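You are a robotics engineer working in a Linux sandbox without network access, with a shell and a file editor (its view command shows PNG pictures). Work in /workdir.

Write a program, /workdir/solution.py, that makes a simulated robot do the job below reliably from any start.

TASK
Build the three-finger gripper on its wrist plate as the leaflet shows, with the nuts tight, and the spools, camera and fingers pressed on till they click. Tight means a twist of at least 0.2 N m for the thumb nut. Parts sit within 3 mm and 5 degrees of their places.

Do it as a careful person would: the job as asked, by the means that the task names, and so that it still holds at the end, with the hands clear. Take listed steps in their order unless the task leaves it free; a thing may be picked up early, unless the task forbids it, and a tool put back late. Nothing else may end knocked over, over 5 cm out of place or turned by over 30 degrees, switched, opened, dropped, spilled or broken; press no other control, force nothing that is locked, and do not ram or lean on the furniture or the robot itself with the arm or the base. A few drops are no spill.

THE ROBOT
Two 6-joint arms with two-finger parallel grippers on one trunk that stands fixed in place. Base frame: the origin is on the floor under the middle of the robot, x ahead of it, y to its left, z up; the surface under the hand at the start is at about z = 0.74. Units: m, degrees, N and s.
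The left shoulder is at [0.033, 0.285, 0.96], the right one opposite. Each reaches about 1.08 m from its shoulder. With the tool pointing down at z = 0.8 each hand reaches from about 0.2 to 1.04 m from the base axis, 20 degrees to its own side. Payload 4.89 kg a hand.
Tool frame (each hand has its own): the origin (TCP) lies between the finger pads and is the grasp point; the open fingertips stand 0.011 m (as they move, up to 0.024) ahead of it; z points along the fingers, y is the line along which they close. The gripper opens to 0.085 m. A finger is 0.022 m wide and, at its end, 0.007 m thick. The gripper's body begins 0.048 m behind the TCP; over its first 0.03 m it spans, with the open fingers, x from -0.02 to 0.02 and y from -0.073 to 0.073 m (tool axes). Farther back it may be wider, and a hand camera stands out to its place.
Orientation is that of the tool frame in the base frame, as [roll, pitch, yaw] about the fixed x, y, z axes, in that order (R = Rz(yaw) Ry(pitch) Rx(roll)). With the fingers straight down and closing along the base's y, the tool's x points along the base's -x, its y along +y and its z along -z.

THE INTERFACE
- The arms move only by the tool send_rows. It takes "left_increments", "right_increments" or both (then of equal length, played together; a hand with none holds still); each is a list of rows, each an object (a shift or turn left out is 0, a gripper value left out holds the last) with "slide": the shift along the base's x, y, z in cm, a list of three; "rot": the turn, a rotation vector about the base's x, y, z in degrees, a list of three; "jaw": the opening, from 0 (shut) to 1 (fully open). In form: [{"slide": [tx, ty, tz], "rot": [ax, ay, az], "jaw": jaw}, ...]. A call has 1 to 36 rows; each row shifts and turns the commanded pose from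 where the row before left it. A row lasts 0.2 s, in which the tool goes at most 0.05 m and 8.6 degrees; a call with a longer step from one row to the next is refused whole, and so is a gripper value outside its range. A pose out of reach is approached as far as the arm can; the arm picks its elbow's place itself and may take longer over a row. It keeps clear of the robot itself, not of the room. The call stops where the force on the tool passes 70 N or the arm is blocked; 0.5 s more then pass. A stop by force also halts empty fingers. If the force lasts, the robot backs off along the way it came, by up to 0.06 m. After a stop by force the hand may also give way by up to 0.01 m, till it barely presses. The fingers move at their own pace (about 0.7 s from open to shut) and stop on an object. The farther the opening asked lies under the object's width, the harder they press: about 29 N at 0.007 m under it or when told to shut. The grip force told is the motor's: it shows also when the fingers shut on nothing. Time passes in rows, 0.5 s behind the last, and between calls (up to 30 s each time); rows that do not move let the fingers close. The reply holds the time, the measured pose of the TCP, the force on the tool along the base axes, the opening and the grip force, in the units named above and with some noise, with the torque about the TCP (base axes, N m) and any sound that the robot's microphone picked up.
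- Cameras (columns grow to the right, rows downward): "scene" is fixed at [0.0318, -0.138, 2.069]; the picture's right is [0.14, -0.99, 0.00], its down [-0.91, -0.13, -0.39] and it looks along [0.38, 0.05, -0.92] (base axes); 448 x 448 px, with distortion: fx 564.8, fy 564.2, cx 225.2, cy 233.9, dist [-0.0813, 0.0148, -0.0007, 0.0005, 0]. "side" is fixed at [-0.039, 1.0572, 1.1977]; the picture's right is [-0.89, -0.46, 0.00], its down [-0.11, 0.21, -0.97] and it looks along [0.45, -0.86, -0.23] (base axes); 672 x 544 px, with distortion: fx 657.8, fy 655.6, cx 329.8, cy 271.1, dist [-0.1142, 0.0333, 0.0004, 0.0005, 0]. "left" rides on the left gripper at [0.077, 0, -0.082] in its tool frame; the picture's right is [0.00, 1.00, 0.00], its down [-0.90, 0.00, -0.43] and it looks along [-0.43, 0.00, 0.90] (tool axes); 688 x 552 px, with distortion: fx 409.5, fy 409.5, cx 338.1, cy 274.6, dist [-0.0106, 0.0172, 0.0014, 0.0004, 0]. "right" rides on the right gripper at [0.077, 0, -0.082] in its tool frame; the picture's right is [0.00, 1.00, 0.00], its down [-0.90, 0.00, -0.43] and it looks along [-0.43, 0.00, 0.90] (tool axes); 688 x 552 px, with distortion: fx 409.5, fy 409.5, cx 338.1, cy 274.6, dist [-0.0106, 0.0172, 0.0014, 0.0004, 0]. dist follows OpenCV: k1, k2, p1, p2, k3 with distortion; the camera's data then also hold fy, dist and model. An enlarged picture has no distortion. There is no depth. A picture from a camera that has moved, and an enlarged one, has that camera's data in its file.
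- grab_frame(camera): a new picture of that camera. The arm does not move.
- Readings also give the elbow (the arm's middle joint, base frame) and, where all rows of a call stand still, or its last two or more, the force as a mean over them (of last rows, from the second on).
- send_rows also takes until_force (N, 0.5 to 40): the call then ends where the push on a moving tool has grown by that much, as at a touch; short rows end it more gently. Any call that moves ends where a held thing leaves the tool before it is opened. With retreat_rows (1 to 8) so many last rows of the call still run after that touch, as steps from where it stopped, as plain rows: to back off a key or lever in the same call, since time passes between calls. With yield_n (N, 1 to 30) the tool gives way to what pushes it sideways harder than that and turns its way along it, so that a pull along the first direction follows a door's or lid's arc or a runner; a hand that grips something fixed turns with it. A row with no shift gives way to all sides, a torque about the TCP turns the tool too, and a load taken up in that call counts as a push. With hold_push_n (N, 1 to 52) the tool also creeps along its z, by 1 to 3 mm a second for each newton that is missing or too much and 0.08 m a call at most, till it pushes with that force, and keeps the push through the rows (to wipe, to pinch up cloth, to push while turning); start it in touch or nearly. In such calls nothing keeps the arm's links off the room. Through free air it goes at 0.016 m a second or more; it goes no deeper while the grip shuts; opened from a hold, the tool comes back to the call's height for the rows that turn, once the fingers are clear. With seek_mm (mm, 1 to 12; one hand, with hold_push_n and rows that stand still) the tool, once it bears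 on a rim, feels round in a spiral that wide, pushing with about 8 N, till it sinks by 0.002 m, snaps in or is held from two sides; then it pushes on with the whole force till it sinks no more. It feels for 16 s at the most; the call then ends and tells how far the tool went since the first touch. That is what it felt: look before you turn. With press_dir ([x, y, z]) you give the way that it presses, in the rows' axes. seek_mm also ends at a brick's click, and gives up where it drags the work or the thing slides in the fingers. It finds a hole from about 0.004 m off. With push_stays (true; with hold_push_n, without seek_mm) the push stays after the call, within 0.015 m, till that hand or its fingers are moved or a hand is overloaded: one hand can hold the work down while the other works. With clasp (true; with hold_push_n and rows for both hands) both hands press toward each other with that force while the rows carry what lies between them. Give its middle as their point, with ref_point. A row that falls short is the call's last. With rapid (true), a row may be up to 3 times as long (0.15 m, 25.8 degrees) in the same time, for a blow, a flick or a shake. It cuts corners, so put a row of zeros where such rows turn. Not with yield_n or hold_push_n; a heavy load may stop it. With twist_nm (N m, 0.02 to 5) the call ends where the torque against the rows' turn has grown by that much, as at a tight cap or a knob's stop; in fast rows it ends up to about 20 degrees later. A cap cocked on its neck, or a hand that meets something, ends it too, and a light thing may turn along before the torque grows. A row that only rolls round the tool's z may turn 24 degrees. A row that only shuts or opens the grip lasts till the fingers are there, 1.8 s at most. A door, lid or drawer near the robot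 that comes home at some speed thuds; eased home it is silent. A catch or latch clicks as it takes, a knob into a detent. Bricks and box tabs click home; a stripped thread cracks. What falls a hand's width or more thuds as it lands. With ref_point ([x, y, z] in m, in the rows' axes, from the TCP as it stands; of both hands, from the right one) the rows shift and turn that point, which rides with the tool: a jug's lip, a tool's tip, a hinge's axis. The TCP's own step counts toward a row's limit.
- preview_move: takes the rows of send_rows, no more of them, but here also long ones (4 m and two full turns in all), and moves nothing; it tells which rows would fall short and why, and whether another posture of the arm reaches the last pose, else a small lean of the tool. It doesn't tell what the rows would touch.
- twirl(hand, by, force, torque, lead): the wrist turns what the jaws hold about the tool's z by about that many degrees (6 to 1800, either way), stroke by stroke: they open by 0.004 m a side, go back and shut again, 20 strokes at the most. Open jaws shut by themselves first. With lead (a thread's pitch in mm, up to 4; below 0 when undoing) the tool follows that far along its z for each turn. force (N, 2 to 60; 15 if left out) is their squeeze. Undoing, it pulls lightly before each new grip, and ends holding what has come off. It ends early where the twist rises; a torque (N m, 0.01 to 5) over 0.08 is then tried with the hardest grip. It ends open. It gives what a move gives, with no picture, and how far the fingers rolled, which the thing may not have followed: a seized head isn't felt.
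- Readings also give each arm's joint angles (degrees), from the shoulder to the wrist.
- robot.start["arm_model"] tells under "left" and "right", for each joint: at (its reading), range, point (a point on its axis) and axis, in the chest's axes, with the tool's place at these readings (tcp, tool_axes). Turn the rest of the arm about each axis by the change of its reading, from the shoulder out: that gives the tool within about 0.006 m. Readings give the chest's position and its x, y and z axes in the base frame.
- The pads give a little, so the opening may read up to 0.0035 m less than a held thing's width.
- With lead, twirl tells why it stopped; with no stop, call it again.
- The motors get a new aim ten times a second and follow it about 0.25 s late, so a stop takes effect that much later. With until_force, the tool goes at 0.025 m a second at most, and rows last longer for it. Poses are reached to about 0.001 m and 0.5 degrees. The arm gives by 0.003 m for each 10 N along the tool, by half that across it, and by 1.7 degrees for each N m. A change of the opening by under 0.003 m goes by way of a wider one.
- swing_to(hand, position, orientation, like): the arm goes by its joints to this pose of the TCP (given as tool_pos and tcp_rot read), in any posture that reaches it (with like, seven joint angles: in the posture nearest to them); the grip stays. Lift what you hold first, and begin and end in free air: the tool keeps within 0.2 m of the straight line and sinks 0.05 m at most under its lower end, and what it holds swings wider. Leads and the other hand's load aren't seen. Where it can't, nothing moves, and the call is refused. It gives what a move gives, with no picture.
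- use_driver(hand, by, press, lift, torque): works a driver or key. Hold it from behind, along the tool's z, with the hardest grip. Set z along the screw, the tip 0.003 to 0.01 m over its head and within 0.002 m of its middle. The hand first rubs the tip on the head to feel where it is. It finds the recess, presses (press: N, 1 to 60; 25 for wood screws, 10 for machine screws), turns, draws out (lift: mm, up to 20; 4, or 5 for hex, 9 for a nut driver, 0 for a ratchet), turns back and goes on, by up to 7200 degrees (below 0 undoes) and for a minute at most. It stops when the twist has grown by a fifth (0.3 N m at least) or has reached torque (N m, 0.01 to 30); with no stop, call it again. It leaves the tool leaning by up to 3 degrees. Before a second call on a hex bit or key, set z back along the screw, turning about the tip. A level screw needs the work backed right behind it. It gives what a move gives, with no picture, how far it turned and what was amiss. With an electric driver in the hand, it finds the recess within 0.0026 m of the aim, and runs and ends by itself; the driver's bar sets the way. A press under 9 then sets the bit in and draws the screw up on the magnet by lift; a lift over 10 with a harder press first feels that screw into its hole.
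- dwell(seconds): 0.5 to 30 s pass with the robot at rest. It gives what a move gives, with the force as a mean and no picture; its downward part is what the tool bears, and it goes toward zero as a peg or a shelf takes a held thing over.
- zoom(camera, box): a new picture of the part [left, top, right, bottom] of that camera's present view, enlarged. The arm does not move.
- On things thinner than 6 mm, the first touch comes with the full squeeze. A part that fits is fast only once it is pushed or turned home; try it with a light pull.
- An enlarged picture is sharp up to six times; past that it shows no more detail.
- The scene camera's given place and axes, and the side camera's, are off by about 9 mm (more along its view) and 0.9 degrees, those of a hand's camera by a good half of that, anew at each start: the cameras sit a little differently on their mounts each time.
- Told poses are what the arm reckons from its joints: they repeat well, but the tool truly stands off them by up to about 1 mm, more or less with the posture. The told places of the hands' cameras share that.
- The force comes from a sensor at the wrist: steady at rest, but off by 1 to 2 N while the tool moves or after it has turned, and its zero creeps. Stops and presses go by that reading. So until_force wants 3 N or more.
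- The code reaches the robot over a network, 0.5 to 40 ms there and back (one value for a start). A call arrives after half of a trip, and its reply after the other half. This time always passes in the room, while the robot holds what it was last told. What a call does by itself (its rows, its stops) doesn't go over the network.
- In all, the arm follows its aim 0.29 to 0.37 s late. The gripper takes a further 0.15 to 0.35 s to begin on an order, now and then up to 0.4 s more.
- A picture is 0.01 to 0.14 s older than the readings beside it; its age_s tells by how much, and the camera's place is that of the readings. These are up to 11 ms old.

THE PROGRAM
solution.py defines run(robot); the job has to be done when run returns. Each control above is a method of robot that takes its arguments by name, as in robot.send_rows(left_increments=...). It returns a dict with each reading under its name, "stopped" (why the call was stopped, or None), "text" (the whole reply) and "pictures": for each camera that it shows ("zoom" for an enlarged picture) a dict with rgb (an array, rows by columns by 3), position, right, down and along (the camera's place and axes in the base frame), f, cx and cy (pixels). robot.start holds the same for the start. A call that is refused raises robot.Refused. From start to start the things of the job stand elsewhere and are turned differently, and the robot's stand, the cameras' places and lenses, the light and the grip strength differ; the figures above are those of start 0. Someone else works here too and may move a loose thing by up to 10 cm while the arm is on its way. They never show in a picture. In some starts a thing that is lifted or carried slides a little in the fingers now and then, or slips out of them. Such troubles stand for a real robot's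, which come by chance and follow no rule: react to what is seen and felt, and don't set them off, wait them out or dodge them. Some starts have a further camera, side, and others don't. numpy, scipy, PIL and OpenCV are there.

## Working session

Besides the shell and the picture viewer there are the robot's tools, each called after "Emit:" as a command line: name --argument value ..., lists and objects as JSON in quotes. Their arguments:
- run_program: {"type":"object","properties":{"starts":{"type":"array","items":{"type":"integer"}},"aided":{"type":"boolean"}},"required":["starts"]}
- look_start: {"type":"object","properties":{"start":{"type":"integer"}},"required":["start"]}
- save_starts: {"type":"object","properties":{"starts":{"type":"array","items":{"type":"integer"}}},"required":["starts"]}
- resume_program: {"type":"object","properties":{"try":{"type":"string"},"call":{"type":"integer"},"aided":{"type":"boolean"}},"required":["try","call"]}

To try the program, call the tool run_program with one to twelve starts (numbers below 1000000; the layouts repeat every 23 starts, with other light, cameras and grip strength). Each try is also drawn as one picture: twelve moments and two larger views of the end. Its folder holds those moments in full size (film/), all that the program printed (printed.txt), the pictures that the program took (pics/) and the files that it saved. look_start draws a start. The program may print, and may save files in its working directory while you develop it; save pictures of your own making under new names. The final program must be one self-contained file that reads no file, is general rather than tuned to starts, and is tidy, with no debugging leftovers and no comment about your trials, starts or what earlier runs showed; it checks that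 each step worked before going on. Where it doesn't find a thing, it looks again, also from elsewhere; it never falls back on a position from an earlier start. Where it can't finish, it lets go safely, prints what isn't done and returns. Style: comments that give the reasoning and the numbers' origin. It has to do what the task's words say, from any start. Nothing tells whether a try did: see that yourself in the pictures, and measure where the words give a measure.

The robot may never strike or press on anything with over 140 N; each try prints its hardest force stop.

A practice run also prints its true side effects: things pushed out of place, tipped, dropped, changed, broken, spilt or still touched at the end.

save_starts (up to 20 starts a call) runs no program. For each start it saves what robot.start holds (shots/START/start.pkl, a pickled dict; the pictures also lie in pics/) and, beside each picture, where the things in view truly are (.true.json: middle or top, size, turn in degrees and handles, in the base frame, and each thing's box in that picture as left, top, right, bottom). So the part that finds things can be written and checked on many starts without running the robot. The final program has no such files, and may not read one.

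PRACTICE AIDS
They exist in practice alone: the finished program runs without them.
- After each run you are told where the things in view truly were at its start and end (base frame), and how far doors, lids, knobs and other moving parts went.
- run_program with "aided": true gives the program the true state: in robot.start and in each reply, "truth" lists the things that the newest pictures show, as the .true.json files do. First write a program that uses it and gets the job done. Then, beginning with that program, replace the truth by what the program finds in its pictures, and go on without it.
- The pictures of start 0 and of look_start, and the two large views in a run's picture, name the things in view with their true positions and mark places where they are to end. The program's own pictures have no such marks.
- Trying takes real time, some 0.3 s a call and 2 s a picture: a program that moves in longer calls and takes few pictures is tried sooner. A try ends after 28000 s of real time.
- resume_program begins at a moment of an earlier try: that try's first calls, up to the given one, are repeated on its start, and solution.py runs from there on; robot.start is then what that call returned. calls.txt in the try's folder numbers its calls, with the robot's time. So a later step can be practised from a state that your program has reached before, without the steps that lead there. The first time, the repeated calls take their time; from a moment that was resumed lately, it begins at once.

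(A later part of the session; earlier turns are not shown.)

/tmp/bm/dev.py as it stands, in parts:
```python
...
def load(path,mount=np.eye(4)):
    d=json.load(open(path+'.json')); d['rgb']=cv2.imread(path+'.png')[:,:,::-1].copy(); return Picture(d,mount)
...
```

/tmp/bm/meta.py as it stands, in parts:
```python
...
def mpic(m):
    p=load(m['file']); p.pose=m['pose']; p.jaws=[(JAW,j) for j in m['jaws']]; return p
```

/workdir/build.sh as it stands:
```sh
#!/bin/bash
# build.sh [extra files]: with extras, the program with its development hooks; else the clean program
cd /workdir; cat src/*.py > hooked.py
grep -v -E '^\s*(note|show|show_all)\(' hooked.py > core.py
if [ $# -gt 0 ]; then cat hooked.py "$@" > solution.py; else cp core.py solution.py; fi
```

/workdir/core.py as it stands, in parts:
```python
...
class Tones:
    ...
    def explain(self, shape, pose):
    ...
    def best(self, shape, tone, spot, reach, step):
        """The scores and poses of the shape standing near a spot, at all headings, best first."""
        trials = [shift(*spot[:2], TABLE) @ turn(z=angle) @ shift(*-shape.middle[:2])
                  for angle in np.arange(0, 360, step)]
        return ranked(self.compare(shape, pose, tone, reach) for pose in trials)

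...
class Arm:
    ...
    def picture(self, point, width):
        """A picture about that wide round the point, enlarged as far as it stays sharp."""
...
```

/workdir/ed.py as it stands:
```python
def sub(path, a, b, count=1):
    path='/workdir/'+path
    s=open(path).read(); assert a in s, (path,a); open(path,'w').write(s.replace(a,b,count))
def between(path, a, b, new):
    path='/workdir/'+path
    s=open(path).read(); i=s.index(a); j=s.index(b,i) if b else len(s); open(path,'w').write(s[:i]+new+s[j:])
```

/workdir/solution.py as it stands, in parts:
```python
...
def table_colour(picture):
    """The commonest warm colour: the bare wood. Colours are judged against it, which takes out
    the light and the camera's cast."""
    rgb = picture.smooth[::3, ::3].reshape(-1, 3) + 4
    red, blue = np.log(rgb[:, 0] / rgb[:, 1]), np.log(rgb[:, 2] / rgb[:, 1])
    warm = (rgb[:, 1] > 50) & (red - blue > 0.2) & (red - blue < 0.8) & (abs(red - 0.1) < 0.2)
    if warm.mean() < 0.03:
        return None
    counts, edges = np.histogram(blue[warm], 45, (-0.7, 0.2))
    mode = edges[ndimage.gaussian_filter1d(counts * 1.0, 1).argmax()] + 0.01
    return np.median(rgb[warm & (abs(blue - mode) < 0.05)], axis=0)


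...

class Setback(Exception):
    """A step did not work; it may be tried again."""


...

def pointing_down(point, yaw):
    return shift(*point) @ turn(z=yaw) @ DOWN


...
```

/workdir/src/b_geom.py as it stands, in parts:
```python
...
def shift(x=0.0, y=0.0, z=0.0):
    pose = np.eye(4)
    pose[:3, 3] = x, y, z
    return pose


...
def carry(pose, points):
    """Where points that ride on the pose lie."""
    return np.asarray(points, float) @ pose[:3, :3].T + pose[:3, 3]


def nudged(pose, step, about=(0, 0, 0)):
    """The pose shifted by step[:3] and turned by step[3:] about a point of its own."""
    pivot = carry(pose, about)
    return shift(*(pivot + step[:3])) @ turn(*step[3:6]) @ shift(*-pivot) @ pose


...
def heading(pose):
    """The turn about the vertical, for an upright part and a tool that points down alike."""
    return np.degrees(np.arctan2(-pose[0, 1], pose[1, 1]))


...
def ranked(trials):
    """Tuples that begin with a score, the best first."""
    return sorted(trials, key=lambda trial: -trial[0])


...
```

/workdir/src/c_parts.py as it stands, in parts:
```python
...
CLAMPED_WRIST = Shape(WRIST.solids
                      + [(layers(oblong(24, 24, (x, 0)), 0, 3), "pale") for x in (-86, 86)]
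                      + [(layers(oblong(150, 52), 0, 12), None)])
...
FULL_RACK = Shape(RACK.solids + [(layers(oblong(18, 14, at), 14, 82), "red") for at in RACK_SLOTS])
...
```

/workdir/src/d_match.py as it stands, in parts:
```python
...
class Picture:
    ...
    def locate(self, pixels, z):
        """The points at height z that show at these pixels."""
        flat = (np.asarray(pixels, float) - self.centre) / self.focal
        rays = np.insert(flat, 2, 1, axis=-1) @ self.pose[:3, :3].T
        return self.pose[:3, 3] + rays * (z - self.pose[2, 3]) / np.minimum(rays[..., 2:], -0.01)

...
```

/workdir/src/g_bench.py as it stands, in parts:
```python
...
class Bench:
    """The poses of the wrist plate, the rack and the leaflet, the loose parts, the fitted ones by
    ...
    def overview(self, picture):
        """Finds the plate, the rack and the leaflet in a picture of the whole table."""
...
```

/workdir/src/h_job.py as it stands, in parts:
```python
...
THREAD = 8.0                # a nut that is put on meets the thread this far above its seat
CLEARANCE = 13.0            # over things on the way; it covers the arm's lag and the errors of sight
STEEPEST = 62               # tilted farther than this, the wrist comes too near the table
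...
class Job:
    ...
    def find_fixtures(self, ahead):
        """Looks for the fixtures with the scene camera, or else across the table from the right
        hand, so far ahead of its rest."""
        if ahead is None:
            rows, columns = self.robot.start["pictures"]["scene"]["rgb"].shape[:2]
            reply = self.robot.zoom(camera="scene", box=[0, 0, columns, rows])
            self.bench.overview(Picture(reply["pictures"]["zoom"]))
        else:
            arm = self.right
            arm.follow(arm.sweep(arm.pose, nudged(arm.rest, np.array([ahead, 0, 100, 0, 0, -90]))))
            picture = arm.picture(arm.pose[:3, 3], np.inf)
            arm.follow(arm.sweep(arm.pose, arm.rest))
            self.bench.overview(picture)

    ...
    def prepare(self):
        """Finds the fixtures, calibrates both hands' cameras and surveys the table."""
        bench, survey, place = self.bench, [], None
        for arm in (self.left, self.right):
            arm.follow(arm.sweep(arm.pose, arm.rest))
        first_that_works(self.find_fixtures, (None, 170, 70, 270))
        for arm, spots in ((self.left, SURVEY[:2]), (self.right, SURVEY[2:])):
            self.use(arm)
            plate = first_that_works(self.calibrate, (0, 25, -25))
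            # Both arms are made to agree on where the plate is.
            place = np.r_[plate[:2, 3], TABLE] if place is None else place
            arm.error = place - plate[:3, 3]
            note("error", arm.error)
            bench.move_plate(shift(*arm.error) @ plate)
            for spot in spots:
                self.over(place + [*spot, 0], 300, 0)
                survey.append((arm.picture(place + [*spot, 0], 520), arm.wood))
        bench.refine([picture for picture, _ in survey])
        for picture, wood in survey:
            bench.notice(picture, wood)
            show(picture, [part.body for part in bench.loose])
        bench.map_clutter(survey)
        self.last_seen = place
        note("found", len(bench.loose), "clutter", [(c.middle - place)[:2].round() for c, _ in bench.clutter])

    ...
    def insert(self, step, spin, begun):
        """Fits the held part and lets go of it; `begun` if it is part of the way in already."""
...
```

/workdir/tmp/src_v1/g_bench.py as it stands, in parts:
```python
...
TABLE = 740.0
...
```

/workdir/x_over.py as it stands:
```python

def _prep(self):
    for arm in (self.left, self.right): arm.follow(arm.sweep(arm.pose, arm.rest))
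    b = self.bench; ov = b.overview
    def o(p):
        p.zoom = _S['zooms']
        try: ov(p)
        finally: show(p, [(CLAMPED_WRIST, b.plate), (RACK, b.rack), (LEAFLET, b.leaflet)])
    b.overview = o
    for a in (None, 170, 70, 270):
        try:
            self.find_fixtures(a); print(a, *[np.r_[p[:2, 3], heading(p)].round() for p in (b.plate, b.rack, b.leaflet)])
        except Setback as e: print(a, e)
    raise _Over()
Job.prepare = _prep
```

View /workdir/tmp/m.png

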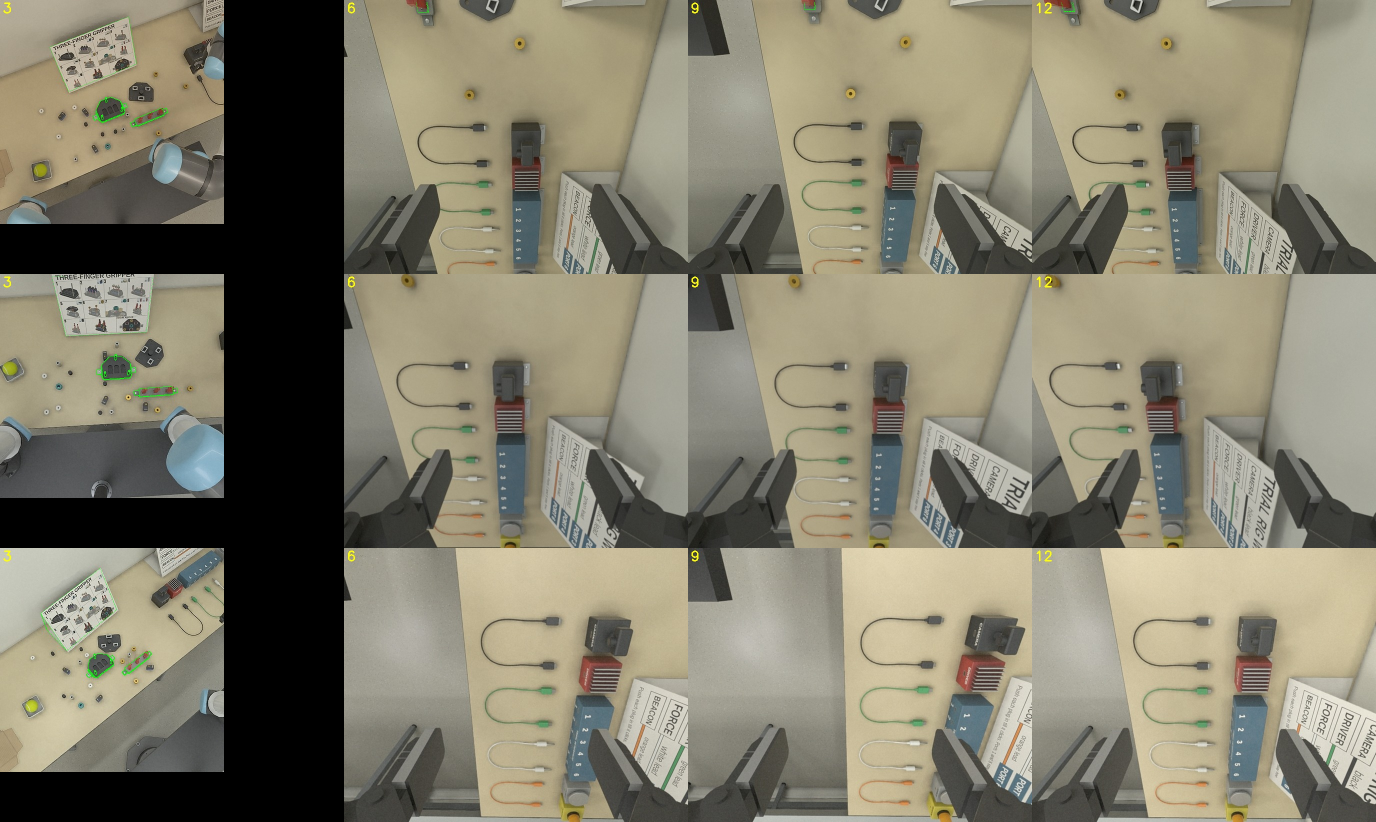

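```bash
cd /workdir && export OMP_NUM_THREADS=1 && cat > /tmp/e9.py <<'EOF'
import sys; sys.path.insert(0,'/workdir')
from ed import *
H='src/h_job.py'
sub(H,"# over things on the way; it covers the arm's lag and the errors of sight","# over things on the way: it covers the arm's lag and errors of sight")
sub(H,'(None, 170, 70, 270)','(None, 0, 120, -80)')
sub(H,'''or else across the table from the right
        hand, so far ahead of its rest."""''','''or else from the right hand, high over
        the middle of the table and so far ahead of its rest."""''')
sub(H,'nudged(arm.rest, np.array([ahead, 0, 100, 0, 0, -90]))','shift(ahead, 240, 100) @ arm.rest')
EOF
python3 /tmp/e9.py && ./build.sh dbg.py x_over.py
```

```text
(no output)
```

Emit:
run_program --starts '[4,12]'

```text
start 4: the program ran to its end; ended at 26 s after 12 calls; force stops 0; side effects: none; picture: runs/021_start4/film.png
truly, at the start (base frame, m): servo motor middle [0.266, -0.224, 0.762], turned -96.0 degrees; spacer pillar middle [0.582, -0.11, 0.761], turned 113.0 degrees; servo motor middle [0.308, -0.036, 0.762], turned -119.0 degrees; spacer pillar middle [0.249, -0.062, 0.761], turned -130.0 degrees; servo motor middle [0.529, -0.046, 0.762], turned 89.0 degrees; spacer pillar middle [0.501, 0.183, 0.761], turned 4.0 degrees; palm plate middle [0.528, -0.28, 0.753], turned 141.0 degrees; finger tip middle [0.456, 0.129, 0.752], turned -180.0 degrees; finger tip middle [0.391, -0.039, 0.752], turned -71.0 degrees; finger tip middle [0.251, -0.008, 0.752], turned -176.0 degrees; tendon spool middle [0.449, 0.257, 0.746], turned 168.0 degrees; tendon spool middle [0.27, 0.248, 0.746], turned -89.0 degrees; tendon spool middle [0.286, 0.191, 0.746], turned 40.0 degrees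; thumb nut middle [0.246, -0.28, 0.751], turned 31.0 degrees; thumb nut middle [0.341, -0.449, 0.751], turned 14.0 degrees; thumb nut middle [0.315, -0.147, 0.751], turned -148.0 degrees
truly, at the end (base frame, m): servo motor middle [0.266, -0.224, 0.762], turned -96.0 degrees; spacer pillar middle [0.582, -0.11, 0.761], turned 113.0 degrees; servo motor middle [0.308, -0.036, 0.762], turned -119.0 degrees; spacer pillar middle [0.249, -0.062, 0.761], turned -130.0 degrees; servo motor middle [0.529, -0.046, 0.762], turned 89.0 degrees; spacer pillar middle [0.501, 0.183, 0.761], turned 4.0 degrees; palm plate middle [0.528, -0.28, 0.753], turned 141.0 degrees; finger tip middle [0.456, 0.129, 0.752], turned -180.0 degrees; finger tip middle [0.391, -0.039, 0.752], turned -71.0 degrees; finger tip middle [0.251, -0.008, 0.752], turned -176.0 degrees; tendon spool middle [0.449, 0.257, 0.746], turned 168.0 degrees; tendon spool middle [0.27, 0.248, 0.746], turned -89.0 degrees; tendon spool middle [0.286, 0.191, 0.746], turned 40.0 degrees; thumb nut middle [0.246, -0.28, 0.751], turned 31.0 degrees; thumb nut middle [0.341, -0.449, 0.751], turned 14.0 degrees; thumb nut middle [0.315, -0.147, 0.751], turned -148.0 degrees
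None [ 456. -111.  -90.] [ 336. -297.  -90.] [659. -74. -91.]
170 the wrist plate and the rack are not in view
70 [ 480. -117. -100.] [ 341. -276. -100.] [ 855. -286. -104.]
270 the wrist plate and the rack are not in view
time limit

start 12: the program ran to its end; ended at 26 s after 12 calls; force stops 0; side effects: none; picture: runs/021_start12/film.png
truly, at the start (base frame, m): servo motor middle [0.517, -0.267, 0.762], turned -37.0 degrees; spacer pillar middle [0.653, 0.188, 0.761], turned 154.0 degrees; servo motor middle [0.804, 0.123, 0.762], turned -68.0 degrees; spacer pillar middle [0.649, -0.221, 0.761], turned 96.0 degrees; servo motor middle [0.556, 0.072, 0.762], turned -173.0 degrees; spacer pillar middle [0.794, 0.031, 0.761], turned -85.0 degrees; palm plate middle [0.789, -0.184, 0.753], turned 57.0 degrees; finger tip middle [0.946, 0.123, 0.752], turned 102.0 degrees; finger tip middle [0.693, 0.22, 0.752], turned -79.0 degrees; finger tip middle [0.862, -0.026, 0.752], turned -151.0 degrees; tendon spool middle [0.65, 0.066, 0.746], turned 68.0 degrees; tendon spool middle [0.998, 0.231, 0.746], turned -4.0 degrees; tendon spool middle [0.811, -0.03, 0.746], turned 39.0 degrees; thumb nut middle [0.665, -0.271, 0.751], turned 114.0 degrees; thumb nut middle [0.505, -0.152, 0.751], turned 30.0 degrees; thumb nut middle [0.647, -0.168, 0.751], turned 5.0 degrees
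truly, at the end (base frame, m): servo motor middle [0.517, -0.267, 0.762], turned -37.0 degrees; spacer pillar middle [0.653, 0.188, 0.761], turned 154.0 degrees; servo motor middle [0.804, 0.123, 0.762], turned -68.0 degrees; spacer pillar middle [0.649, -0.221, 0.761], turned 96.0 degrees; servo motor middle [0.556, 0.072, 0.762], turned -173.0 degrees; spacer pillar middle [0.794, 0.031, 0.761], turned -85.0 degrees; palm plate middle [0.789, -0.184, 0.753], turned 57.0 degrees; finger tip middle [0.946, 0.123, 0.752], turned 102.0 degrees; finger tip middle [0.693, 0.22, 0.752], turned -79.0 degrees; finger tip middle [0.862, -0.026, 0.752], turned -151.0 degrees; tendon spool middle [0.65, 0.066, 0.746], turned 68.0 degrees; tendon spool middle [0.998, 0.231, 0.746], turned -4.0 degrees; tendon spool middle [0.811, -0.03, 0.746], turned 39.0 degrees; thumb nut middle [0.665, -0.271, 0.751], turned 114.0 degrees; thumb nut middle [0.505, -0.152, 0.751], turned 30.0 degrees; thumb nut middle [0.647, -0.168, 0.751], turned 5.0 degrees
None [715. -65. -90.] [ 597. -247.  -90.] [ 943. -174.  -85.]
170 [714. -62. -90.] [ 593. -226.  -90.] [ 922. -161.  -86.]
70 [711. -58. -90.] [ 594. -227.   90.] [ 893. -113. -110.]
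270 [ 727.  -66. -100.] [ 594. -222.  -90.] [ 922. -161.  -86.]
time limit
```

```bash
cd /workdir && export OMP_NUM_THREADS=1 && cat > /tmp/e10.py <<'EOF'
import sys; sys.path.insert(0,'/workdir')
from ed import *
G='src/g_bench.py'
between(G,'''        centre = picture.locate(picture.size / 2, TABLE)
''','''        if plate_score < 0.7''','''
        def find(shape, tone):
            """A second pass allows for the perspective at the place that the first one finds."""
            rough = tones.best(shape, tone, picture.locate(picture.size / 2, TABLE), 400, 10)
            return ranked(tones.best(shape, tone, carry(pose, shape.middle), 50, 10)[0]
                          for _, pose in rough[:4])[0]

        plate_score, plate = find(CLAMPED_WRIST, "dark")
        tones.explain(CLAMPED_WRIST, plate)
        rack_score, rack = find(FULL_RACK, "red")
''')
EOF
cat > tov.py <<'EOF'
from ex import *
import glob,json
from multiprocessing import Pool
def metas(run):
    f=open(f'runs/{run}/meta.pkl','rb'); out=[]
    while True:
        try: out.append(pickle.load(f)); out[-1]['run']=run
        except EOFError: return out
def one(m):
    p=mpic(m); b=Bench(); t=time.time()
    try: b.overview(p); r=[np.r_[q[:2,3],heading(q)].round() for q in (b.plate,b.rack,b.leaflet)]
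    except Setback as e: r=[e]
    return (m['run'],m['call'],*r,round(time.time()-t))
if __name__=='__main__':
    with Pool(2) as P:
        for r in P.map(one,metas('021_start4')+metas('021_start12')+metas('020_start1')[:1],1): print(*r)
EOF
python3 /tmp/e10.py && ./build.sh && cat ex.py | head -40; python3 tov.py
```

```text
from meta import *
import sys,time
def bodies(L): return [(getattr(core,n),p) for n,p in L]
def cases(run):
    M=[m for m in metas(run) if 'examine' in m]
    if run=='011_start23':
        Z=sorted(glob.glob(f'/workdir/runs/{run}/pics/*_zoom.png'),key=lambda s:int(s.split('/')[-1].split('_')[0]))
        for i,m in enumerate(M): m['file']=Z[m['zoom']-3+i%3][:-4]
    return [M[i:i+3] for i in range(0,len(M)-2,3)]
def crop(im,p,pt,r,size=170):
    c=p.project(pt); h=r*p.focal/length(pt-p.pose[:3,3])
    A=np.float32([[size/2/h,0,size/2-c[0]*size/2/h],[0,size/2/h,size/2-c[1]*size/2/h]]); return cv2.warpAffine(im,A,(size,size),flags=cv2.INTER_AREA),A
if __name__=='__main__':
    ims=[]
    for c in cases(sys.argv[1]):
        for m in c:
            p=mpic(m); n,pt,w=m['examine']; ims.append(crop(draw(p,[]),p,pt,KINDS[n].shape.radius+14,130)[0])
    mont(ims,9,'tmp/m.jpg')multiprocessing.pool.RemoteTraceback: 
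"""
Traceback (most recent call last):
  File "/workdir/tov.py", line 10, in one
    p=mpic(m); b=Bench(); t=time.time()
  File "/workdir/meta.py", line 11, in mpic
    p=load(m['file']); p.pose=m['pose']; p.jaws=[(JAW,j) for j in m['jaws']]; return p
           ~^^^^^^^^
KeyError: 'file'
"""

The above exception was the direct cause of the following exception:

Traceback (most recent call last):
  File "/workdir/tov.py", line 16, in <module>
    for r in P.map(one,metas('021_start4')+metas('021_start12')+metas('020_start1')[:1],1): print(*r)
             ~~~~~^^^^^^^^^^^^^^^^^^^^^^^^^^^^^^^^^^^^^^^^^^^^^^^^^^^^^^^^^^^^^^^^^^^^^^^^
KeyError: 'file'
```

```bash
cd /workdir && export OMP_NUM_THREADS=1 && python3 - <<'EOF'
from ed import *
between('tov.py','def metas(run)','def one','')
sub('tov.py',"+metas('020_start1')[:1],1)","+S,1)")
sub('tov.py',"    with Pool(2)","""    S=[]
    for r in sorted(glob.glob('runs/017_*')+glob.glob('runs/016_start[27]')):
        f=sorted(glob.glob(r+'/pics/*_zoom.png'),key=lambda s:int(s.split('/')[-1].split('_')[0]))[0][:-4]
        S.append(dict(run=r[5:],call=0,file=f,pose=load(f).pose,jaws=[]))
    with Pool(2)""")
sub('tov.py',"m['run']","m.get('run')")
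EOF
python3 tov.py
```

```text
None 3 [ 459. -114.  -90.] [ 336. -295.  -90.] [659. -74. -91.] 2
None 6 the wrist plate and the rack are not in view 4
None 9 [ 462. -103.  -90.] [ 342. -277.  -90.] [655. -61. -91.] 4
None 12 the wrist plate and the rack are not in view 4
None 3 [717. -62. -90.] [ 597. -247.   90.] [ 943. -174.  -85.] 1
None 6 [712. -47. -90.] [ 590. -227.   90.] [ 922. -161.  -86.] 4
None 9 [711. -47. -90.] [ 593. -226.  -90.] [ 892. -113. -110.] 4
None 12 [713. -49. -90.] [ 592. -225.  -90.] [ 922. -161.  -86.] 4
016_start2 0 [ 512. -189.  -90.] [ 394. -369.  -90.] [ 700. -290.  -97.] 2
016_start7 0 [ 611. -153.  -90.] [ 491. -338.  -90.] [836. -62. -92.] 2
017_start0 0 [638. -42. -90.] [ 517. -223.  -90.] [866. -38. -89.] 2
017_start1 0 [ 491. -170.  -90.] [ 375. -352.   90.] [ 694. -210.  -89.] 2
017_start10 0 [ 599. -269.  -90.] [ 482. -455.   90.] [ 827. -295.  -90.] 1
017_start11 0 [ 444. -165.  -90.] [ 329. -349.  -90.] [ 670. -187.  -85.] 2
017_start12 0 [717. -62. -90.] [ 597. -247.   90.] [ 943. -174.  -85.] 1
017_start13 0 [ 518. -131.  -90.] [ 403. -317.  -90.] [ 733. -218.  -91.] 2
017_start3 0 [563. -98. -90.] [ 442. -283.  -90.] [ 789. -138.  -96.] 1
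017_start4 0 [ 459. -114.  -90.] [ 336. -295.  -90.] [659. -74. -91.] 2
017_start5 0 [ 552. -268.  -90.] [ 433. -448.   90.] [ 770. -278.  -89.] 2
017_start6 0 [ 629. -113.  -90.] [ 507. -295.  -90.] [ 854. -135.  -90.] 2
017_start8 0 [ 483. -107.  -90.] [ 364. -288.   90.] [702. -86. -91.] 1
017_start9 0 [553. -88. -90.] [ 433. -272.  -90.] [ 757. -170.  -90.] 1
```

```bash
cd /workdir && export OMP_NUM_THREADS=1 && python3 - <<'EOF'
from ed import *
A,B,C,D,E,F,G,H=['src/%s.py'%n for n in 'a_head b_geom c_parts d_match e_find f_arm g_bench h_job'.split()]
sub(E,'''    if warm.mean() < 0.03:
        return None
''','''    if warm.mean() < 0.03:
        raise Setback("the table is not in view")
''')
s=open(F).read(); i=s.index('class Setback'); j=s.index('def pointing_down'); blk=s[i:j]
open(F,'w').write(s[:i]+s[j:])
open(A,'a').write('\n'+blk.rstrip('\n')+'\n\n')
EOF
./build.sh && python3 -c "import solution" && awk 'length>100' solution.py; head -48 solution.py; grep -n -E "note\(|show\(|open\(|pickle" solution.py; python3 - <<'EOF'
import re
s=open('/workdir/solution.py').read(); print(s.count('\n'), len(re.findall(r'\n\n\n\n',s)), len(re.findall(r' +\n',s)), [m.start() for m in re.finditer(r'[^\n]\n\n(def |class |# ----)',s) if '----' not in s[m.start()-6:m.start()]])
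EOF
cp solution.py tmp/clean_v1.py
```

```text
"""Builds the three-finger gripper on its wrist plate, in the order of the leaflet.

Every part is found by its colour, located by fitting its edges to close pictures, taken by the arm
that gets at it best, measured again between the fingers, fitted under force control and finally
checked by height, sound and sight. A part that has been moved or has fallen is searched for, and
set upright if need be.

Lengths are in mm, angles in degrees and poses are 4 x 4 matrices in the base frame.
"""
import contextlib
import functools
import itertools
import re

import cv2
import numpy as np
from scipy import ndimage
from scipy.spatial import ConvexHull
from scipy.spatial.transform import Rotation


class Setback(Exception):
    """A step did not work; it may be tried again."""


class Dropped(Setback):
    """The part is no longer between the fingers."""


def first_that_works(action, choices):
    """Tries the action with each choice in turn, till one brings no setback."""
    for choice in choices[:-1]:
        with contextlib.suppress(Setback):
            return action(choice)
    return action(choices[-1])


# ------------------------------------------------------------------------------------------------
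# Poses and solids
# ------------------------------------------------------------------------------------------------

UP = np.array([0.0, 0.0, 1.0])
TABLE = 740.0               # the height of its top, as the task gives it


def shift(x=0.0, y=0.0, z=0.0):
    pose = np.eye(4)
    pose[:3, 3] = x, y, z
1870 0 0 [21515, 40090]
```

Emit:
run_program --starts '[14,15,16,17,18,19,101,202,303,404]'

```text
start 14: the program ran to its end; ended at 1111 s after 320 calls; force stops 0; side effects: none; picture: runs/022_start14/film.png
truly, at the start (base frame, m): servo motor middle [0.398, -0.168, 0.762], turned -28.0 degrees; spacer pillar middle [0.482, 0.043, 0.761], turned 136.0 degrees; servo motor middle [0.312, 0.039, 0.762], turned 19.0 degrees; spacer pillar middle [0.54, 0.158, 0.761], turned 89.0 degrees; servo motor middle [0.516, 0.22, 0.762], turned 81.0 degrees; spacer pillar middle [0.441, 0.064, 0.761], turned 169.0 degrees; palm plate middle [0.616, -0.376, 0.753], turned -93.0 degrees; finger tip middle [0.381, -0.053, 0.752], turned -67.0 degrees; finger tip middle [0.658, 0.042, 0.752], turned -163.0 degrees; finger tip middle [0.547, 0.039, 0.752], turned -108.0 degrees; tendon spool middle [0.538, -0.035, 0.746], turned 56.0 degrees; tendon spool middle [0.566, -0.117, 0.746], turned 64.0 degrees; tendon spool middle [0.435, -0.023, 0.746], turned -54.0 degrees; thumb nut middle [0.572, -0.271, 0.751], turned 79.0 degrees; thumb nut middle [0.294, -0.405, 0.751], turned -134.0 degrees; thumb nut middle [0.648, -0.507, 0.751], turned -111.0 degrees
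truly, at the end (base frame, m): servo motor middle [0.507, -0.2, 0.78], turned -90.0 degrees; spacer pillar middle [0.479, -0.256, 0.789], turned 151.0 degrees; servo motor middle [0.507, -0.168, 0.78], turned -90.0 degrees; spacer pillar middle [0.56, -0.2, 0.789], turned 59.0 degrees; servo motor middle [0.507, -0.23, 0.78], turned -90.0 degrees; spacer pillar middle [0.479, -0.143, 0.789], turned 80.0 degrees; palm plate middle [0.519, -0.199, 0.823], turned -90.0 degrees; finger tip middle [0.535, -0.235, 0.906], turned -97.0 degrees; finger tip middle [0.476, -0.199, 0.906], turned -178.0 degrees; finger tip middle [0.535, -0.164, 0.906], turned -123.0 degrees; tendon spool middle [0.516, -0.169, 0.8], turned 86.0 degrees; tendon spool middle [0.516, -0.23, 0.8], turned 93.0 degrees; tendon spool middle [0.516, -0.2, 0.8], turned -39.0 degrees; thumb nut middle [0.479, -0.256, 0.827], turned 74.0 degrees; thumb nut middle [0.479, -0.144, 0.827], turned -130.0 degrees; thumb nut middle [0.56, -0.2, 0.827], turned -39.0 degrees
The gripper is built.

start 15: the program ran to its end; ended at 1344 s after 390 calls; force stops 0; side effects: none; picture: runs/022_start15/film.png
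truly, at the start (base frame, m): servo motor middle [0.632, -0.053, 0.762], turned 96.0 degrees; spacer pillar middle [0.725, 0.055, 0.761], turned -60.0 degrees; servo motor middle [0.392, -0.001, 0.762], turned 41.0 degrees; spacer pillar middle [0.76, 0.175, 0.761], turned -114.0 degrees; servo motor middle [0.357, -0.103, 0.762], turned -29.0 degrees; spacer pillar middle [0.502, -0.123, 0.761], turned 159.0 degrees; palm plate middle [0.762, -0.486, 0.753], turned 75.0 degrees; finger tip middle [0.603, 0.117, 0.752], turned 63.0 degrees; finger tip middle [0.494, 0.208, 0.752], turned 19.0 degrees; finger tip middle [0.592, 0.038, 0.752], turned -65.0 degrees; tendon spool middle [0.486, -0.283, 0.746], turned -2.0 degrees; tendon spool middle [0.643, -0.201, 0.746], turned -160.0 degrees; tendon spool middle [0.614, -0.105, 0.746], turned -25.0 degrees; thumb nut middle [0.506, -0.352, 0.751], turned -145.0 degrees; thumb nut middle [0.444, -0.19, 0.751], turned -123.0 degrees; thumb nut middle [0.598, -0.375, 0.751], turned -66.0 degrees
truly, at the end (base frame, m): servo motor middle [0.557, -0.231, 0.78], turned -90.0 degrees; spacer pillar middle [0.611, -0.2, 0.789], turned -45.0 degrees; servo motor middle [0.557, -0.169, 0.78], turned -90.0 degrees; spacer pillar middle [0.529, -0.256, 0.789], turned 125.0 degrees; servo motor middle [0.557, -0.2, 0.78], turned -90.0 degrees; spacer pillar middle [0.529, -0.144, 0.789], turned 144.0 degrees; palm plate middle [0.569, -0.199, 0.823], turned -90.0 degrees; finger tip middle [0.586, -0.235, 0.906], turned 33.0 degrees; finger tip middle [0.586, -0.163, 0.906], turned -11.0 degrees; finger tip middle [0.527, -0.199, 0.906], turned -80.0 degrees; tendon spool middle [0.566, -0.169, 0.8], turned 58.0 degrees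; tendon spool middle [0.566, -0.231, 0.8], turned 88.0 degrees; tendon spool middle [0.566, -0.2, 0.8], turned 5.0 degrees; thumb nut middle [0.529, -0.256, 0.827], turned -146.0 degrees; thumb nut middle [0.61, -0.2, 0.827], turned -78.0 degrees; thumb nut middle [0.529, -0.144, 0.827], turned -52.0 degrees
servo: it slipped out of the fingers
servo: it slipped out of the fingers
spool: it is not where it was seen
pillar: it is not where it was seen
pillar: it is not where it was seen
The gripper is built.

start 16: the program ran to its end; ended at 1467 s after 455 calls; force stops 0; side effects: none; picture: runs/022_start16/film.png
truly, at the start (base frame, m): servo motor middle [0.772, 0.115, 0.762], turned -98.0 degrees; spacer pillar middle [0.645, 0.023, 0.761], turned 148.0 degrees; servo motor middle [0.454, 0.105, 0.762], turned -58.0 degrees; spacer pillar middle [0.52, -0.28, 0.761], turned 157.0 degrees; servo motor middle [0.46, 0.031, 0.762], turned -90.0 degrees; spacer pillar middle [0.456, -0.192, 0.761], turned -83.0 degrees; palm plate middle [0.653, -0.388, 0.753], turned 22.0 degrees; finger tip middle [0.649, 0.163, 0.752], turned -91.0 degrees; finger tip middle [0.465, -0.07, 0.752], turned 42.0 degrees; finger tip middle [0.655, 0.09, 0.752], turned -79.0 degrees; tendon spool middle [0.348, -0.236, 0.746], turned -47.0 degrees; tendon spool middle [0.531, -0.07, 0.746], turned -173.0 degrees; tendon spool middle [0.57, 0.043, 0.746], turned -130.0 degrees; thumb nut middle [0.479, -0.575, 0.751], turned -141.0 degrees; thumb nut middle [0.509, -0.436, 0.751], turned -174.0 degrees; thumb nut middle [0.657, -0.506, 0.751], turned 26.0 degrees
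truly, at the end (base frame, m): servo motor middle [0.557, -0.231, 0.78], turned -90.0 degrees; spacer pillar middle [0.529, -0.144, 0.789], turned 73.0 degrees; servo motor middle [0.557, -0.2, 0.78], turned -90.0 degrees; spacer pillar middle [0.529, -0.256, 0.789], turned -84.0 degrees; servo motor middle [0.557, -0.169, 0.78], turned -90.0 degrees; spacer pillar middle [0.61, -0.2, 0.789], turned -83.0 degrees; palm plate middle [0.569, -0.2, 0.823], turned -90.0 degrees; finger tip middle [0.586, -0.236, 0.906], turned -137.0 degrees; finger tip middle [0.586, -0.165, 0.906], turned 57.0 degrees; finger tip middle [0.527, -0.2, 0.906], turned -95.0 degrees; tendon spool middle [0.566, -0.169, 0.8], turned -2.0 degrees; tendon spool middle [0.566, -0.231, 0.8], turned -143.0 degrees; tendon spool middle [0.566, -0.2, 0.8], turned -114.0 degrees; thumb nut middle [0.529, -0.256, 0.827], turned -129.0 degrees; thumb nut middle [0.61, -0.2, 0.827], turned -101.0 degrees; thumb nut middle [0.529, -0.144, 0.827], turned 40.0 degrees
pillar: it is not where it was seen
pillar: it is nowhere to be seen
The gripper is built.

start 17: the program ran to its end; ended at 1202 s after 333 calls; force stops 0; side effects: none; picture: runs/022_start17/film.png
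truly, at the start (base frame, m): servo motor middle [0.293, -0.202, 0.762], turned -26.0 degrees; spacer pillar middle [0.659, -0.271, 0.761], turned 124.0 degrees; servo motor middle [0.412, 0.017, 0.762], turned 98.0 degrees; spacer pillar middle [0.368, -0.083, 0.761], turned 115.0 degrees; servo motor middle [0.468, 0.079, 0.762], turned 85.0 degrees; spacer pillar middle [0.682, 0.074, 0.761], turned 86.0 degrees; palm plate middle [0.546, -0.385, 0.753], turned -109.0 degrees; finger tip middle [0.418, -0.194, 0.752], turned 75.0 degrees; finger tip middle [0.586, 0.127, 0.752], turned 84.0 degrees; finger tip middle [0.509, 0.268, 0.752], turned -24.0 degrees; tendon spool middle [0.308, 0.111, 0.746], turned 95.0 degrees; tendon spool middle [0.59, -0.047, 0.746], turned -70.0 degrees; tendon spool middle [0.659, 0.232, 0.746], turned 130.0 degrees; thumb nut middle [0.586, -0.572, 0.751], turned 4.0 degrees; thumb nut middle [0.309, -0.447, 0.751], turned 98.0 degrees; thumb nut middle [0.598, -0.237, 0.751], turned 43.0 degrees
truly, at the end (base frame, m): servo motor middle [0.507, -0.15, 0.78], turned -90.0 degrees; spacer pillar middle [0.479, -0.206, 0.789], turned 169.0 degrees; servo motor middle [0.507, -0.181, 0.78], turned -90.0 degrees; spacer pillar middle [0.56, -0.15, 0.789], turned 115.0 degrees; servo motor middle [0.507, -0.119, 0.78], turned -90.0 degrees; spacer pillar middle [0.479, -0.094, 0.789], turned 56.0 degrees; palm plate middle [0.518, -0.15, 0.823], turned -90.0 degrees; finger tip middle [0.535, -0.186, 0.906], turned 90.0 degrees; finger tip middle [0.535, -0.114, 0.906], turned 69.0 degrees; finger tip middle [0.476, -0.15, 0.906], turned -54.0 degrees; tendon spool middle [0.516, -0.181, 0.8], turned 65.0 degrees; tendon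 spool middle [0.516, -0.119, 0.8], turned -40.0 degrees; tendon spool middle [0.516, -0.15, 0.8], turned 130.0 degrees; thumb nut middle [0.56, -0.15, 0.827], turned 96.0 degrees; thumb nut middle [0.479, -0.206, 0.827], turned 85.0 degrees; thumb nut middle [0.479, -0.094, 0.827], turned 78.0 degrees
palm plate: it is not where it was seen
The gripper is built.

start 18: the program ran to its end; ended at 1753 s after 304 calls; force stops 0; side effects: none; picture: runs/022_start18/film.png
truly, at the start (base frame, m): servo motor middle [0.454, -0.193, 0.762], turned -9.0 degrees; spacer pillar middle [0.391, 0.117, 0.761], turned 139.0 degrees; servo motor middle [0.321, 0.21, 0.762], turned -92.0 degrees; spacer pillar middle [0.406, 0.324, 0.761], turned -176.0 degrees; servo motor middle [0.617, 0.005, 0.762], turned -150.0 degrees; spacer pillar middle [0.658, -0.077, 0.761], turned 126.0 degrees; palm plate middle [0.557, -0.209, 0.753], turned 79.0 degrees; finger tip middle [0.414, 0.231, 0.752], turned 138.0 degrees; finger tip middle [0.636, 0.074, 0.752], turned 125.0 degrees; finger tip middle [0.44, 0.012, 0.752], turned -23.0 degrees; tendon spool middle [0.599, 0.169, 0.746], turned 145.0 degrees; tendon spool middle [0.645, 0.3, 0.746], turned 81.0 degrees; tendon spool middle [0.426, -0.069, 0.746], turned -81.0 degrees; thumb nut middle [0.373, -0.104, 0.751], turned 73.0 degrees; thumb nut middle [0.65, -0.333, 0.751], turned -146.0 degrees; thumb nut middle [0.478, -0.427, 0.751], turned 83.0 degrees
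truly, at the end (base frame, m): servo motor middle [0.507, -0.019, 0.78], turned -90.0 degrees; spacer pillar middle [0.479, 0.006, 0.789], turned 124.0 degrees; servo motor middle [0.507, -0.05, 0.78], turned -90.0 degrees; spacer pillar middle [0.479, -0.106, 0.789], turned 64.0 degrees; servo motor middle [0.507, -0.081, 0.78], turned -90.0 degrees; spacer pillar middle [0.56, -0.05, 0.789], turned 126.0 degrees; palm plate middle [0.518, -0.049, 0.823], turned -90.0 degrees; finger tip middle [0.476, -0.049, 0.906], turned 125.0 degrees; finger tip middle [0.535, -0.014, 0.906], turned 110.0 degrees; finger tip middle [0.535, -0.085, 0.906], turned 41.0 degrees; tendon spool middle [0.516, -0.05, 0.8], turned 114.0 degrees; tendon spool middle [0.516, -0.081, 0.8], turned 96.0 degrees; tendon spool middle [0.516, -0.019, 0.8], turned -96.0 degrees; thumb nut middle [0.56, -0.05, 0.827], turned 11.0 degrees; thumb nut middle [0.479, -0.106, 0.827], turned -132.0 degrees; thumb nut middle [0.479, 0.006, 0.827], turned 110.0 degrees
The gripper is built.

start 19: the program ran to its end; ended at 1692 s after 438 calls; force stops 0; side effects: none; picture: runs/022_start19/film.png
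truly, at the start (base frame, m): servo motor middle [0.569, 0.057, 0.762], turned -74.0 degrees; spacer pillar middle [0.542, 0.126, 0.761], turned -128.0 degrees; servo motor middle [0.488, -0.068, 0.762], turned -136.0 degrees; spacer pillar middle [0.469, 0.043, 0.761], turned -96.0 degrees; servo motor middle [0.589, -0.017, 0.762], turned -168.0 degrees; spacer pillar middle [0.332, -0.191, 0.761], turned 19.0 degrees; palm plate middle [0.672, -0.168, 0.753], turned 94.0 degrees; finger tip middle [0.438, -0.096, 0.752], turned -174.0 degrees; finger tip middle [0.413, -0.023, 0.752], turned -72.0 degrees; finger tip middle [0.453, -0.137, 0.752], turned 47.0 degrees; tendon spool middle [0.409, -0.162, 0.746], turned -88.0 degrees; tendon spool middle [0.521, -0.012, 0.746], turned -92.0 degrees; tendon spool middle [0.672, 0.008, 0.746], turned 112.0 degrees; thumb nut middle [0.525, -0.301, 0.751], turned 175.0 degrees; thumb nut middle [0.496, -0.237, 0.751], turned 146.0 degrees; thumb nut middle [0.638, -0.439, 0.751], turned 130.0 degrees
truly, at the end (base frame, m): servo motor middle [0.557, -0.15, 0.78], turned -90.0 degrees; spacer pillar middle [0.529, -0.094, 0.789], turned 128.0 degrees; servo motor middle [0.557, -0.181, 0.78], turned -90.0 degrees; spacer pillar middle [0.529, -0.206, 0.789], turned -81.0 degrees; servo motor middle [0.557, -0.119, 0.78], turned -90.0 degrees; spacer pillar middle [0.61, -0.15, 0.789], turned 31.0 degrees; palm plate middle [0.568, -0.15, 0.823], turned -90.0 degrees; finger tip middle [0.438, -0.096, 0.752], turned -174.0 degrees; finger tip middle [0.403, -0.024, 0.752], turned -89.0 degrees; finger tip middle [0.453, -0.137, 0.752], turned 47.0 degrees; tendon spool middle [0.566, -0.119, 0.8], turned -42.0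 degrees; tendon spool middle [0.566, -0.15, 0.8], turned -77.0 degrees; tendon spool middle [0.566, -0.181, 0.8], turned 143.0 degrees; thumb nut middle [0.61, -0.15, 0.827], turned 117.0 degrees; thumb nut middle [0.507, -0.237, 0.753], turned 156.0 degrees; thumb nut middle [0.529, -0.094, 0.827], turned 143.0 degrees
pillar: it slipped out of the fingers
palm plate: it does not sit between the fingers as it should
palm plate: it could not be put down
palm plate: it could not be put down
palm plate: it could not be put down
palm plate: it could not be put down
palm plate: it could not be put down
palm plate: it could not be put down
palm plate: it could not be put down
palm plate: it is not where it was seen
thumb nut: it slipped out of the fingers
thumb nut: the fingers cannot get at it
thumb nut: the fingers cannot get at it
thumb nut: the fingers cannot get at it
Stopped: the thumb nut could not be fitted
Not fitted: thumb nut, camera, thumb, finger, finger, finger tip, finger tip, finger tip

start 101: the program ran to its end; ended at 1000 s after 358 calls; force stops 1, the hardest at 72 N; side effects: none; picture: runs/022_start101/film.png
truly, at the start (base frame, m): servo motor middle [0.38, -0.228, 0.762], turned 135.0 degrees; spacer pillar middle [0.389, -0.107, 0.761], turned -160.0 degrees; servo motor middle [0.513, 0.073, 0.762], turned 162.0 degrees; spacer pillar middle [0.637, 0.101, 0.761], turned 27.0 degrees; servo motor middle [0.546, 0.145, 0.762], turned -19.0 degrees; spacer pillar middle [0.344, 0.001, 0.761], turned 79.0 degrees; palm plate middle [0.665, -0.144, 0.753], turned 85.0 degrees; finger tip middle [0.402, -0.032, 0.752], turned 114.0 degrees; finger tip middle [0.721, -0.008, 0.752], turned 12.0 degrees; finger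 tip middle [0.843, 0.129, 0.752], turned -118.0 degrees; tendon spool middle [0.44, 0.193, 0.746], turned -135.0 degrees; tendon spool middle [0.623, 0.15, 0.746], turned -146.0 degrees; tendon spool middle [0.489, 0.24, 0.746], turned 179.0 degrees; thumb nut middle [0.502, -0.223, 0.751], turned -102.0 degrees; thumb nut middle [0.715, -0.337, 0.751], turned -120.0 degrees; thumb nut middle [0.505, -0.47, 0.751], turned -40.0 degrees
truly, at the end (base frame, m): servo motor middle [0.557, -0.131, 0.78], turned -90.0 degrees; spacer pillar middle [0.529, -0.044, 0.789], turned 124.0 degrees; servo motor middle [0.557, -0.069, 0.78], turned -90.0 degrees; spacer pillar middle [0.611, -0.1, 0.789], turned 11.0 degrees; servo motor middle [0.557, -0.1, 0.78], turned -90.0 degrees; spacer pillar middle [0.529, -0.155, 0.789], turned 79.0 degrees; palm plate middle [0.685, -0.019, 0.754], turned 2.0 degrees; finger tip middle [0.402, -0.032, 0.752], turned 114.0 degrees; finger tip middle [0.721, -0.008, 0.752], turned 11.0 degrees; finger tip middle [0.843, 0.129, 0.752], turned -118.0 degrees; tendon spool middle [0.566, -0.069, 0.8], turned -120.0 degrees; tendon spool middle [0.566, -0.131, 0.8], turned -146.0 degrees; tendon spool middle [0.566, -0.1, 0.8], turned 179.0 degrees; thumb nut middle [0.502, -0.223, 0.751], turned -102.0 degrees; thumb nut middle [0.715, -0.337, 0.751], turned -120.0 degrees; thumb nut middle [0.505, -0.47, 0.751], turned -40.0 degrees
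palm plate: stopped in row 18 (right hand): the force on the tool passed its limit at 72 N (the readings are from after the stop); the commanded pose is now the measured one
palm plate: it is not where it was seen
palm plate: it is nowhere to be seen
palm plate: it is nowhere to be seen
palm plate: it is nowhere to be seen
Stopped: the palm plate could not be fitted
Not fitted: palm plate, thumb nut, thumb nut, thumb nut, camera, thumb, finger, finger, finger tip, finger tip, finger tip

start 202: the program ran to its end; ended at 1319 s after 300 calls; force stops 0; side effects: none; picture: runs/022_start202/film.png
truly, at the start (base frame, m): servo motor middle [0.454, -0.193, 0.762], turned -9.0 degrees; spacer pillar middle [0.391, 0.117, 0.761], turned 139.0 degrees; servo motor middle [0.321, 0.21, 0.762], turned -92.0 degrees; spacer pillar middle [0.406, 0.324, 0.761], turned -176.0 degrees; servo motor middle [0.617, 0.005, 0.762], turned -150.0 degrees; spacer pillar middle [0.658, -0.077, 0.761], turned 126.0 degrees; palm plate middle [0.557, -0.209, 0.753], turned 79.0 degrees; finger tip middle [0.414, 0.231, 0.752], turned 138.0 degrees; finger tip middle [0.636, 0.074, 0.752], turned 125.0 degrees; finger tip middle [0.44, 0.012, 0.752], turned -23.0 degrees; tendon spool middle [0.599, 0.169, 0.746], turned 145.0 degrees; tendon spool middle [0.645, 0.3, 0.746], turned 81.0 degrees; tendon spool middle [0.426, -0.069, 0.746], turned -81.0 degrees; thumb nut middle [0.373, -0.104, 0.751], turned 73.0 degrees; thumb nut middle [0.65, -0.333, 0.751], turned -146.0 degrees; thumb nut middle [0.478, -0.427, 0.751], turned 83.0 degrees
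truly, at the end (base frame, m): servo motor middle [0.507, -0.019, 0.78], turned -90.0 degrees; spacer pillar middle [0.48, 0.006, 0.789], turned 123.0 degrees; servo motor middle [0.507, -0.05, 0.78], turned -90.0 degrees; spacer pillar middle [0.479, -0.106, 0.789], turned 65.0 degrees; servo motor middle [0.507, -0.081, 0.78], turned -90.0 degrees; spacer pillar middle [0.56, -0.05, 0.789], turned 126.0 degrees; palm plate middle [0.519, -0.05, 0.823], turned -90.0 degrees; finger tip middle [0.476, -0.049, 0.906], turned 123.0 degrees; finger tip middle [0.536, -0.014, 0.906], turned 110.0 degrees; finger tip middle [0.535, -0.086, 0.906], turned -8.0 degrees; tendon spool middle [0.516, -0.05, 0.8], turned 115.0 degrees; tendon spool middle [0.516, -0.081, 0.8], turned 96.0 degrees; tendon spool middle [0.516, -0.019, 0.8], turned -96.0 degrees; thumb nut middle [0.56, -0.05, 0.827], turned 15.0 degrees; thumb nut middle [0.479, -0.106, 0.827], turned -128.0 degrees; thumb nut middle [0.479, 0.006, 0.827], turned 113.0 degrees
The gripper is built.

start 303: the program ran to its end; ended at 1165 s after 331 calls; force stops 0; side effects: none; picture: runs/022_start303/film.png
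truly, at the start (base frame, m): servo motor middle [0.266, -0.224, 0.762], turned -96.0 degrees; spacer pillar middle [0.582, -0.11, 0.761], turned 113.0 degrees; servo motor middle [0.308, -0.036, 0.762], turned -119.0 degrees; spacer pillar middle [0.249, -0.062, 0.761], turned -130.0 degrees; servo motor middle [0.529, -0.046, 0.762], turned 89.0 degrees; spacer pillar middle [0.501, 0.183, 0.761], turned 4.0 degrees; palm plate middle [0.528, -0.28, 0.753], turned 141.0 degrees; finger tip middle [0.456, 0.129, 0.752], turned -180.0 degrees; finger tip middle [0.391, -0.039, 0.752], turned -71.0 degrees; finger tip middle [0.251, -0.008, 0.752], turned -176.0 degrees; tendon spool middle [0.449, 0.257, 0.746], turned 168.0 degrees; tendon spool middle [0.27, 0.248, 0.746], turned -89.0 degrees; tendon spool middle [0.286, 0.191, 0.746], turned 40.0 degrees; thumb nut middle [0.246, -0.28, 0.751], turned 31.0 degrees; thumb nut middle [0.341, -0.449, 0.751], turned 14.0 degrees; thumb nut middle [0.315, -0.147, 0.751], turned -148.0 degrees
truly, at the end (base frame, m): servo motor middle [0.457, -0.1, 0.78], turned -90.0 degrees; spacer pillar middle [0.429, -0.156, 0.789], turned 38.0 degrees; servo motor middle [0.457, -0.069, 0.78], turned -90.0 degrees; spacer pillar middle [0.429, -0.044, 0.789], turned -115.0 degrees; servo motor middle [0.457, -0.131, 0.78], turned -90.0 degrees; spacer pillar middle [0.51, -0.1, 0.789], turned -26.0 degrees; palm plate middle [0.469, -0.1, 0.823], turned -90.0 degrees; finger tip middle [0.427, -0.1, 0.906], turned 165.0 degrees; finger tip middle [0.486, -0.136, 0.906], turned -11.0 degrees; finger tip middle [0.485, -0.064, 0.906], turned -176.0 degrees; tendon spool middle [0.466, -0.1, 0.8], turned 168.0 degrees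; tendon spool middle [0.466, -0.131, 0.8], turned -171.0 degrees; tendon spool middle [0.466, -0.069, 0.8], turned -5.0 degrees; thumb nut middle [0.429, -0.156, 0.827], turned 60.0 degrees; thumb nut middle [0.51, -0.1, 0.827], turned 123.0 degrees; thumb nut middle [0.429, -0.044, 0.827], turned 172.0 degrees
The gripper is built.

start 404: the program ran to its end; ended at 1119 s after 324 calls; force stops 0; side effects: none; picture: runs/022_start404/film.png
truly, at the start (base frame, m): servo motor middle [0.448, 0.001, 0.762], turned 146.0 degrees; spacer pillar middle [0.534, 0.111, 0.761], turned 10.0 degrees; servo motor middle [0.56, -0.026, 0.762], turned 119.0 degrees; spacer pillar middle [0.583, 0.038, 0.761], turned 89.0 degrees; servo motor middle [0.364, 0.147, 0.762], turned 137.0 degrees; spacer pillar middle [0.58, -0.105, 0.761], turned 87.0 degrees; palm plate middle [0.584, -0.306, 0.753], turned 156.0 degrees; finger tip middle [0.332, -0.165, 0.752], turned 54.0 degrees; finger tip middle [0.369, -0.016, 0.752], turned -62.0 degrees; finger tip middle [0.317, -0.1, 0.752], turned -153.0 degrees; tendon spool middle [0.292, -0.001, 0.746], turned -26.0 degrees; tendon spool middle [0.397, -0.085, 0.746], turned -122.0 degrees; tendon spool middle [0.425, 0.091, 0.746], turned -68.0 degrees; thumb nut middle [0.465, -0.449, 0.751], turned -87.0 degrees; thumb nut middle [0.29, -0.453, 0.751], turned 166.0 degrees; thumb nut middle [0.439, -0.193, 0.751], turned 71.0 degrees
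truly, at the end (base frame, m): servo motor middle [0.507, -0.15, 0.78], turned -90.0 degrees; spacer pillar middle [0.48, -0.094, 0.789], turned -81.0 degrees; servo motor middle [0.507, -0.119, 0.78], turned -90.0 degrees; spacer pillar middle [0.56, -0.15, 0.789], turned 74.0 degrees; servo motor middle [0.507, -0.181, 0.78], turned -90.0 degrees; spacer pillar middle [0.479, -0.206, 0.789], turned 87.0 degrees; palm plate middle [0.519, -0.15, 0.823], turned -90.0 degrees; finger tip middle [0.535, -0.114, 0.906], turned 39.0 degrees; finger tip middle [0.536, -0.186, 0.906], turned -92.0 degrees; finger tip middle [0.477, -0.15, 0.906], turned -167.0 degrees; tendon spool middle [0.516, -0.119, 0.8], turned -11.0 degrees; tendon spool middle [0.516, -0.15, 0.8], turned -107.0 degrees; tendon spool middle [0.516, -0.181, 0.8], turned -52.0 degrees; thumb nut middle [0.56, -0.15, 0.827], turned -10.0 degrees; thumb nut middle [0.479, -0.206, 0.827], turned 167.0 degrees; thumb nut middle [0.479, -0.094, 0.827], turned 120.0 degrees
thumb nut: the fingers did not get down beside it
The gripper is built.
```

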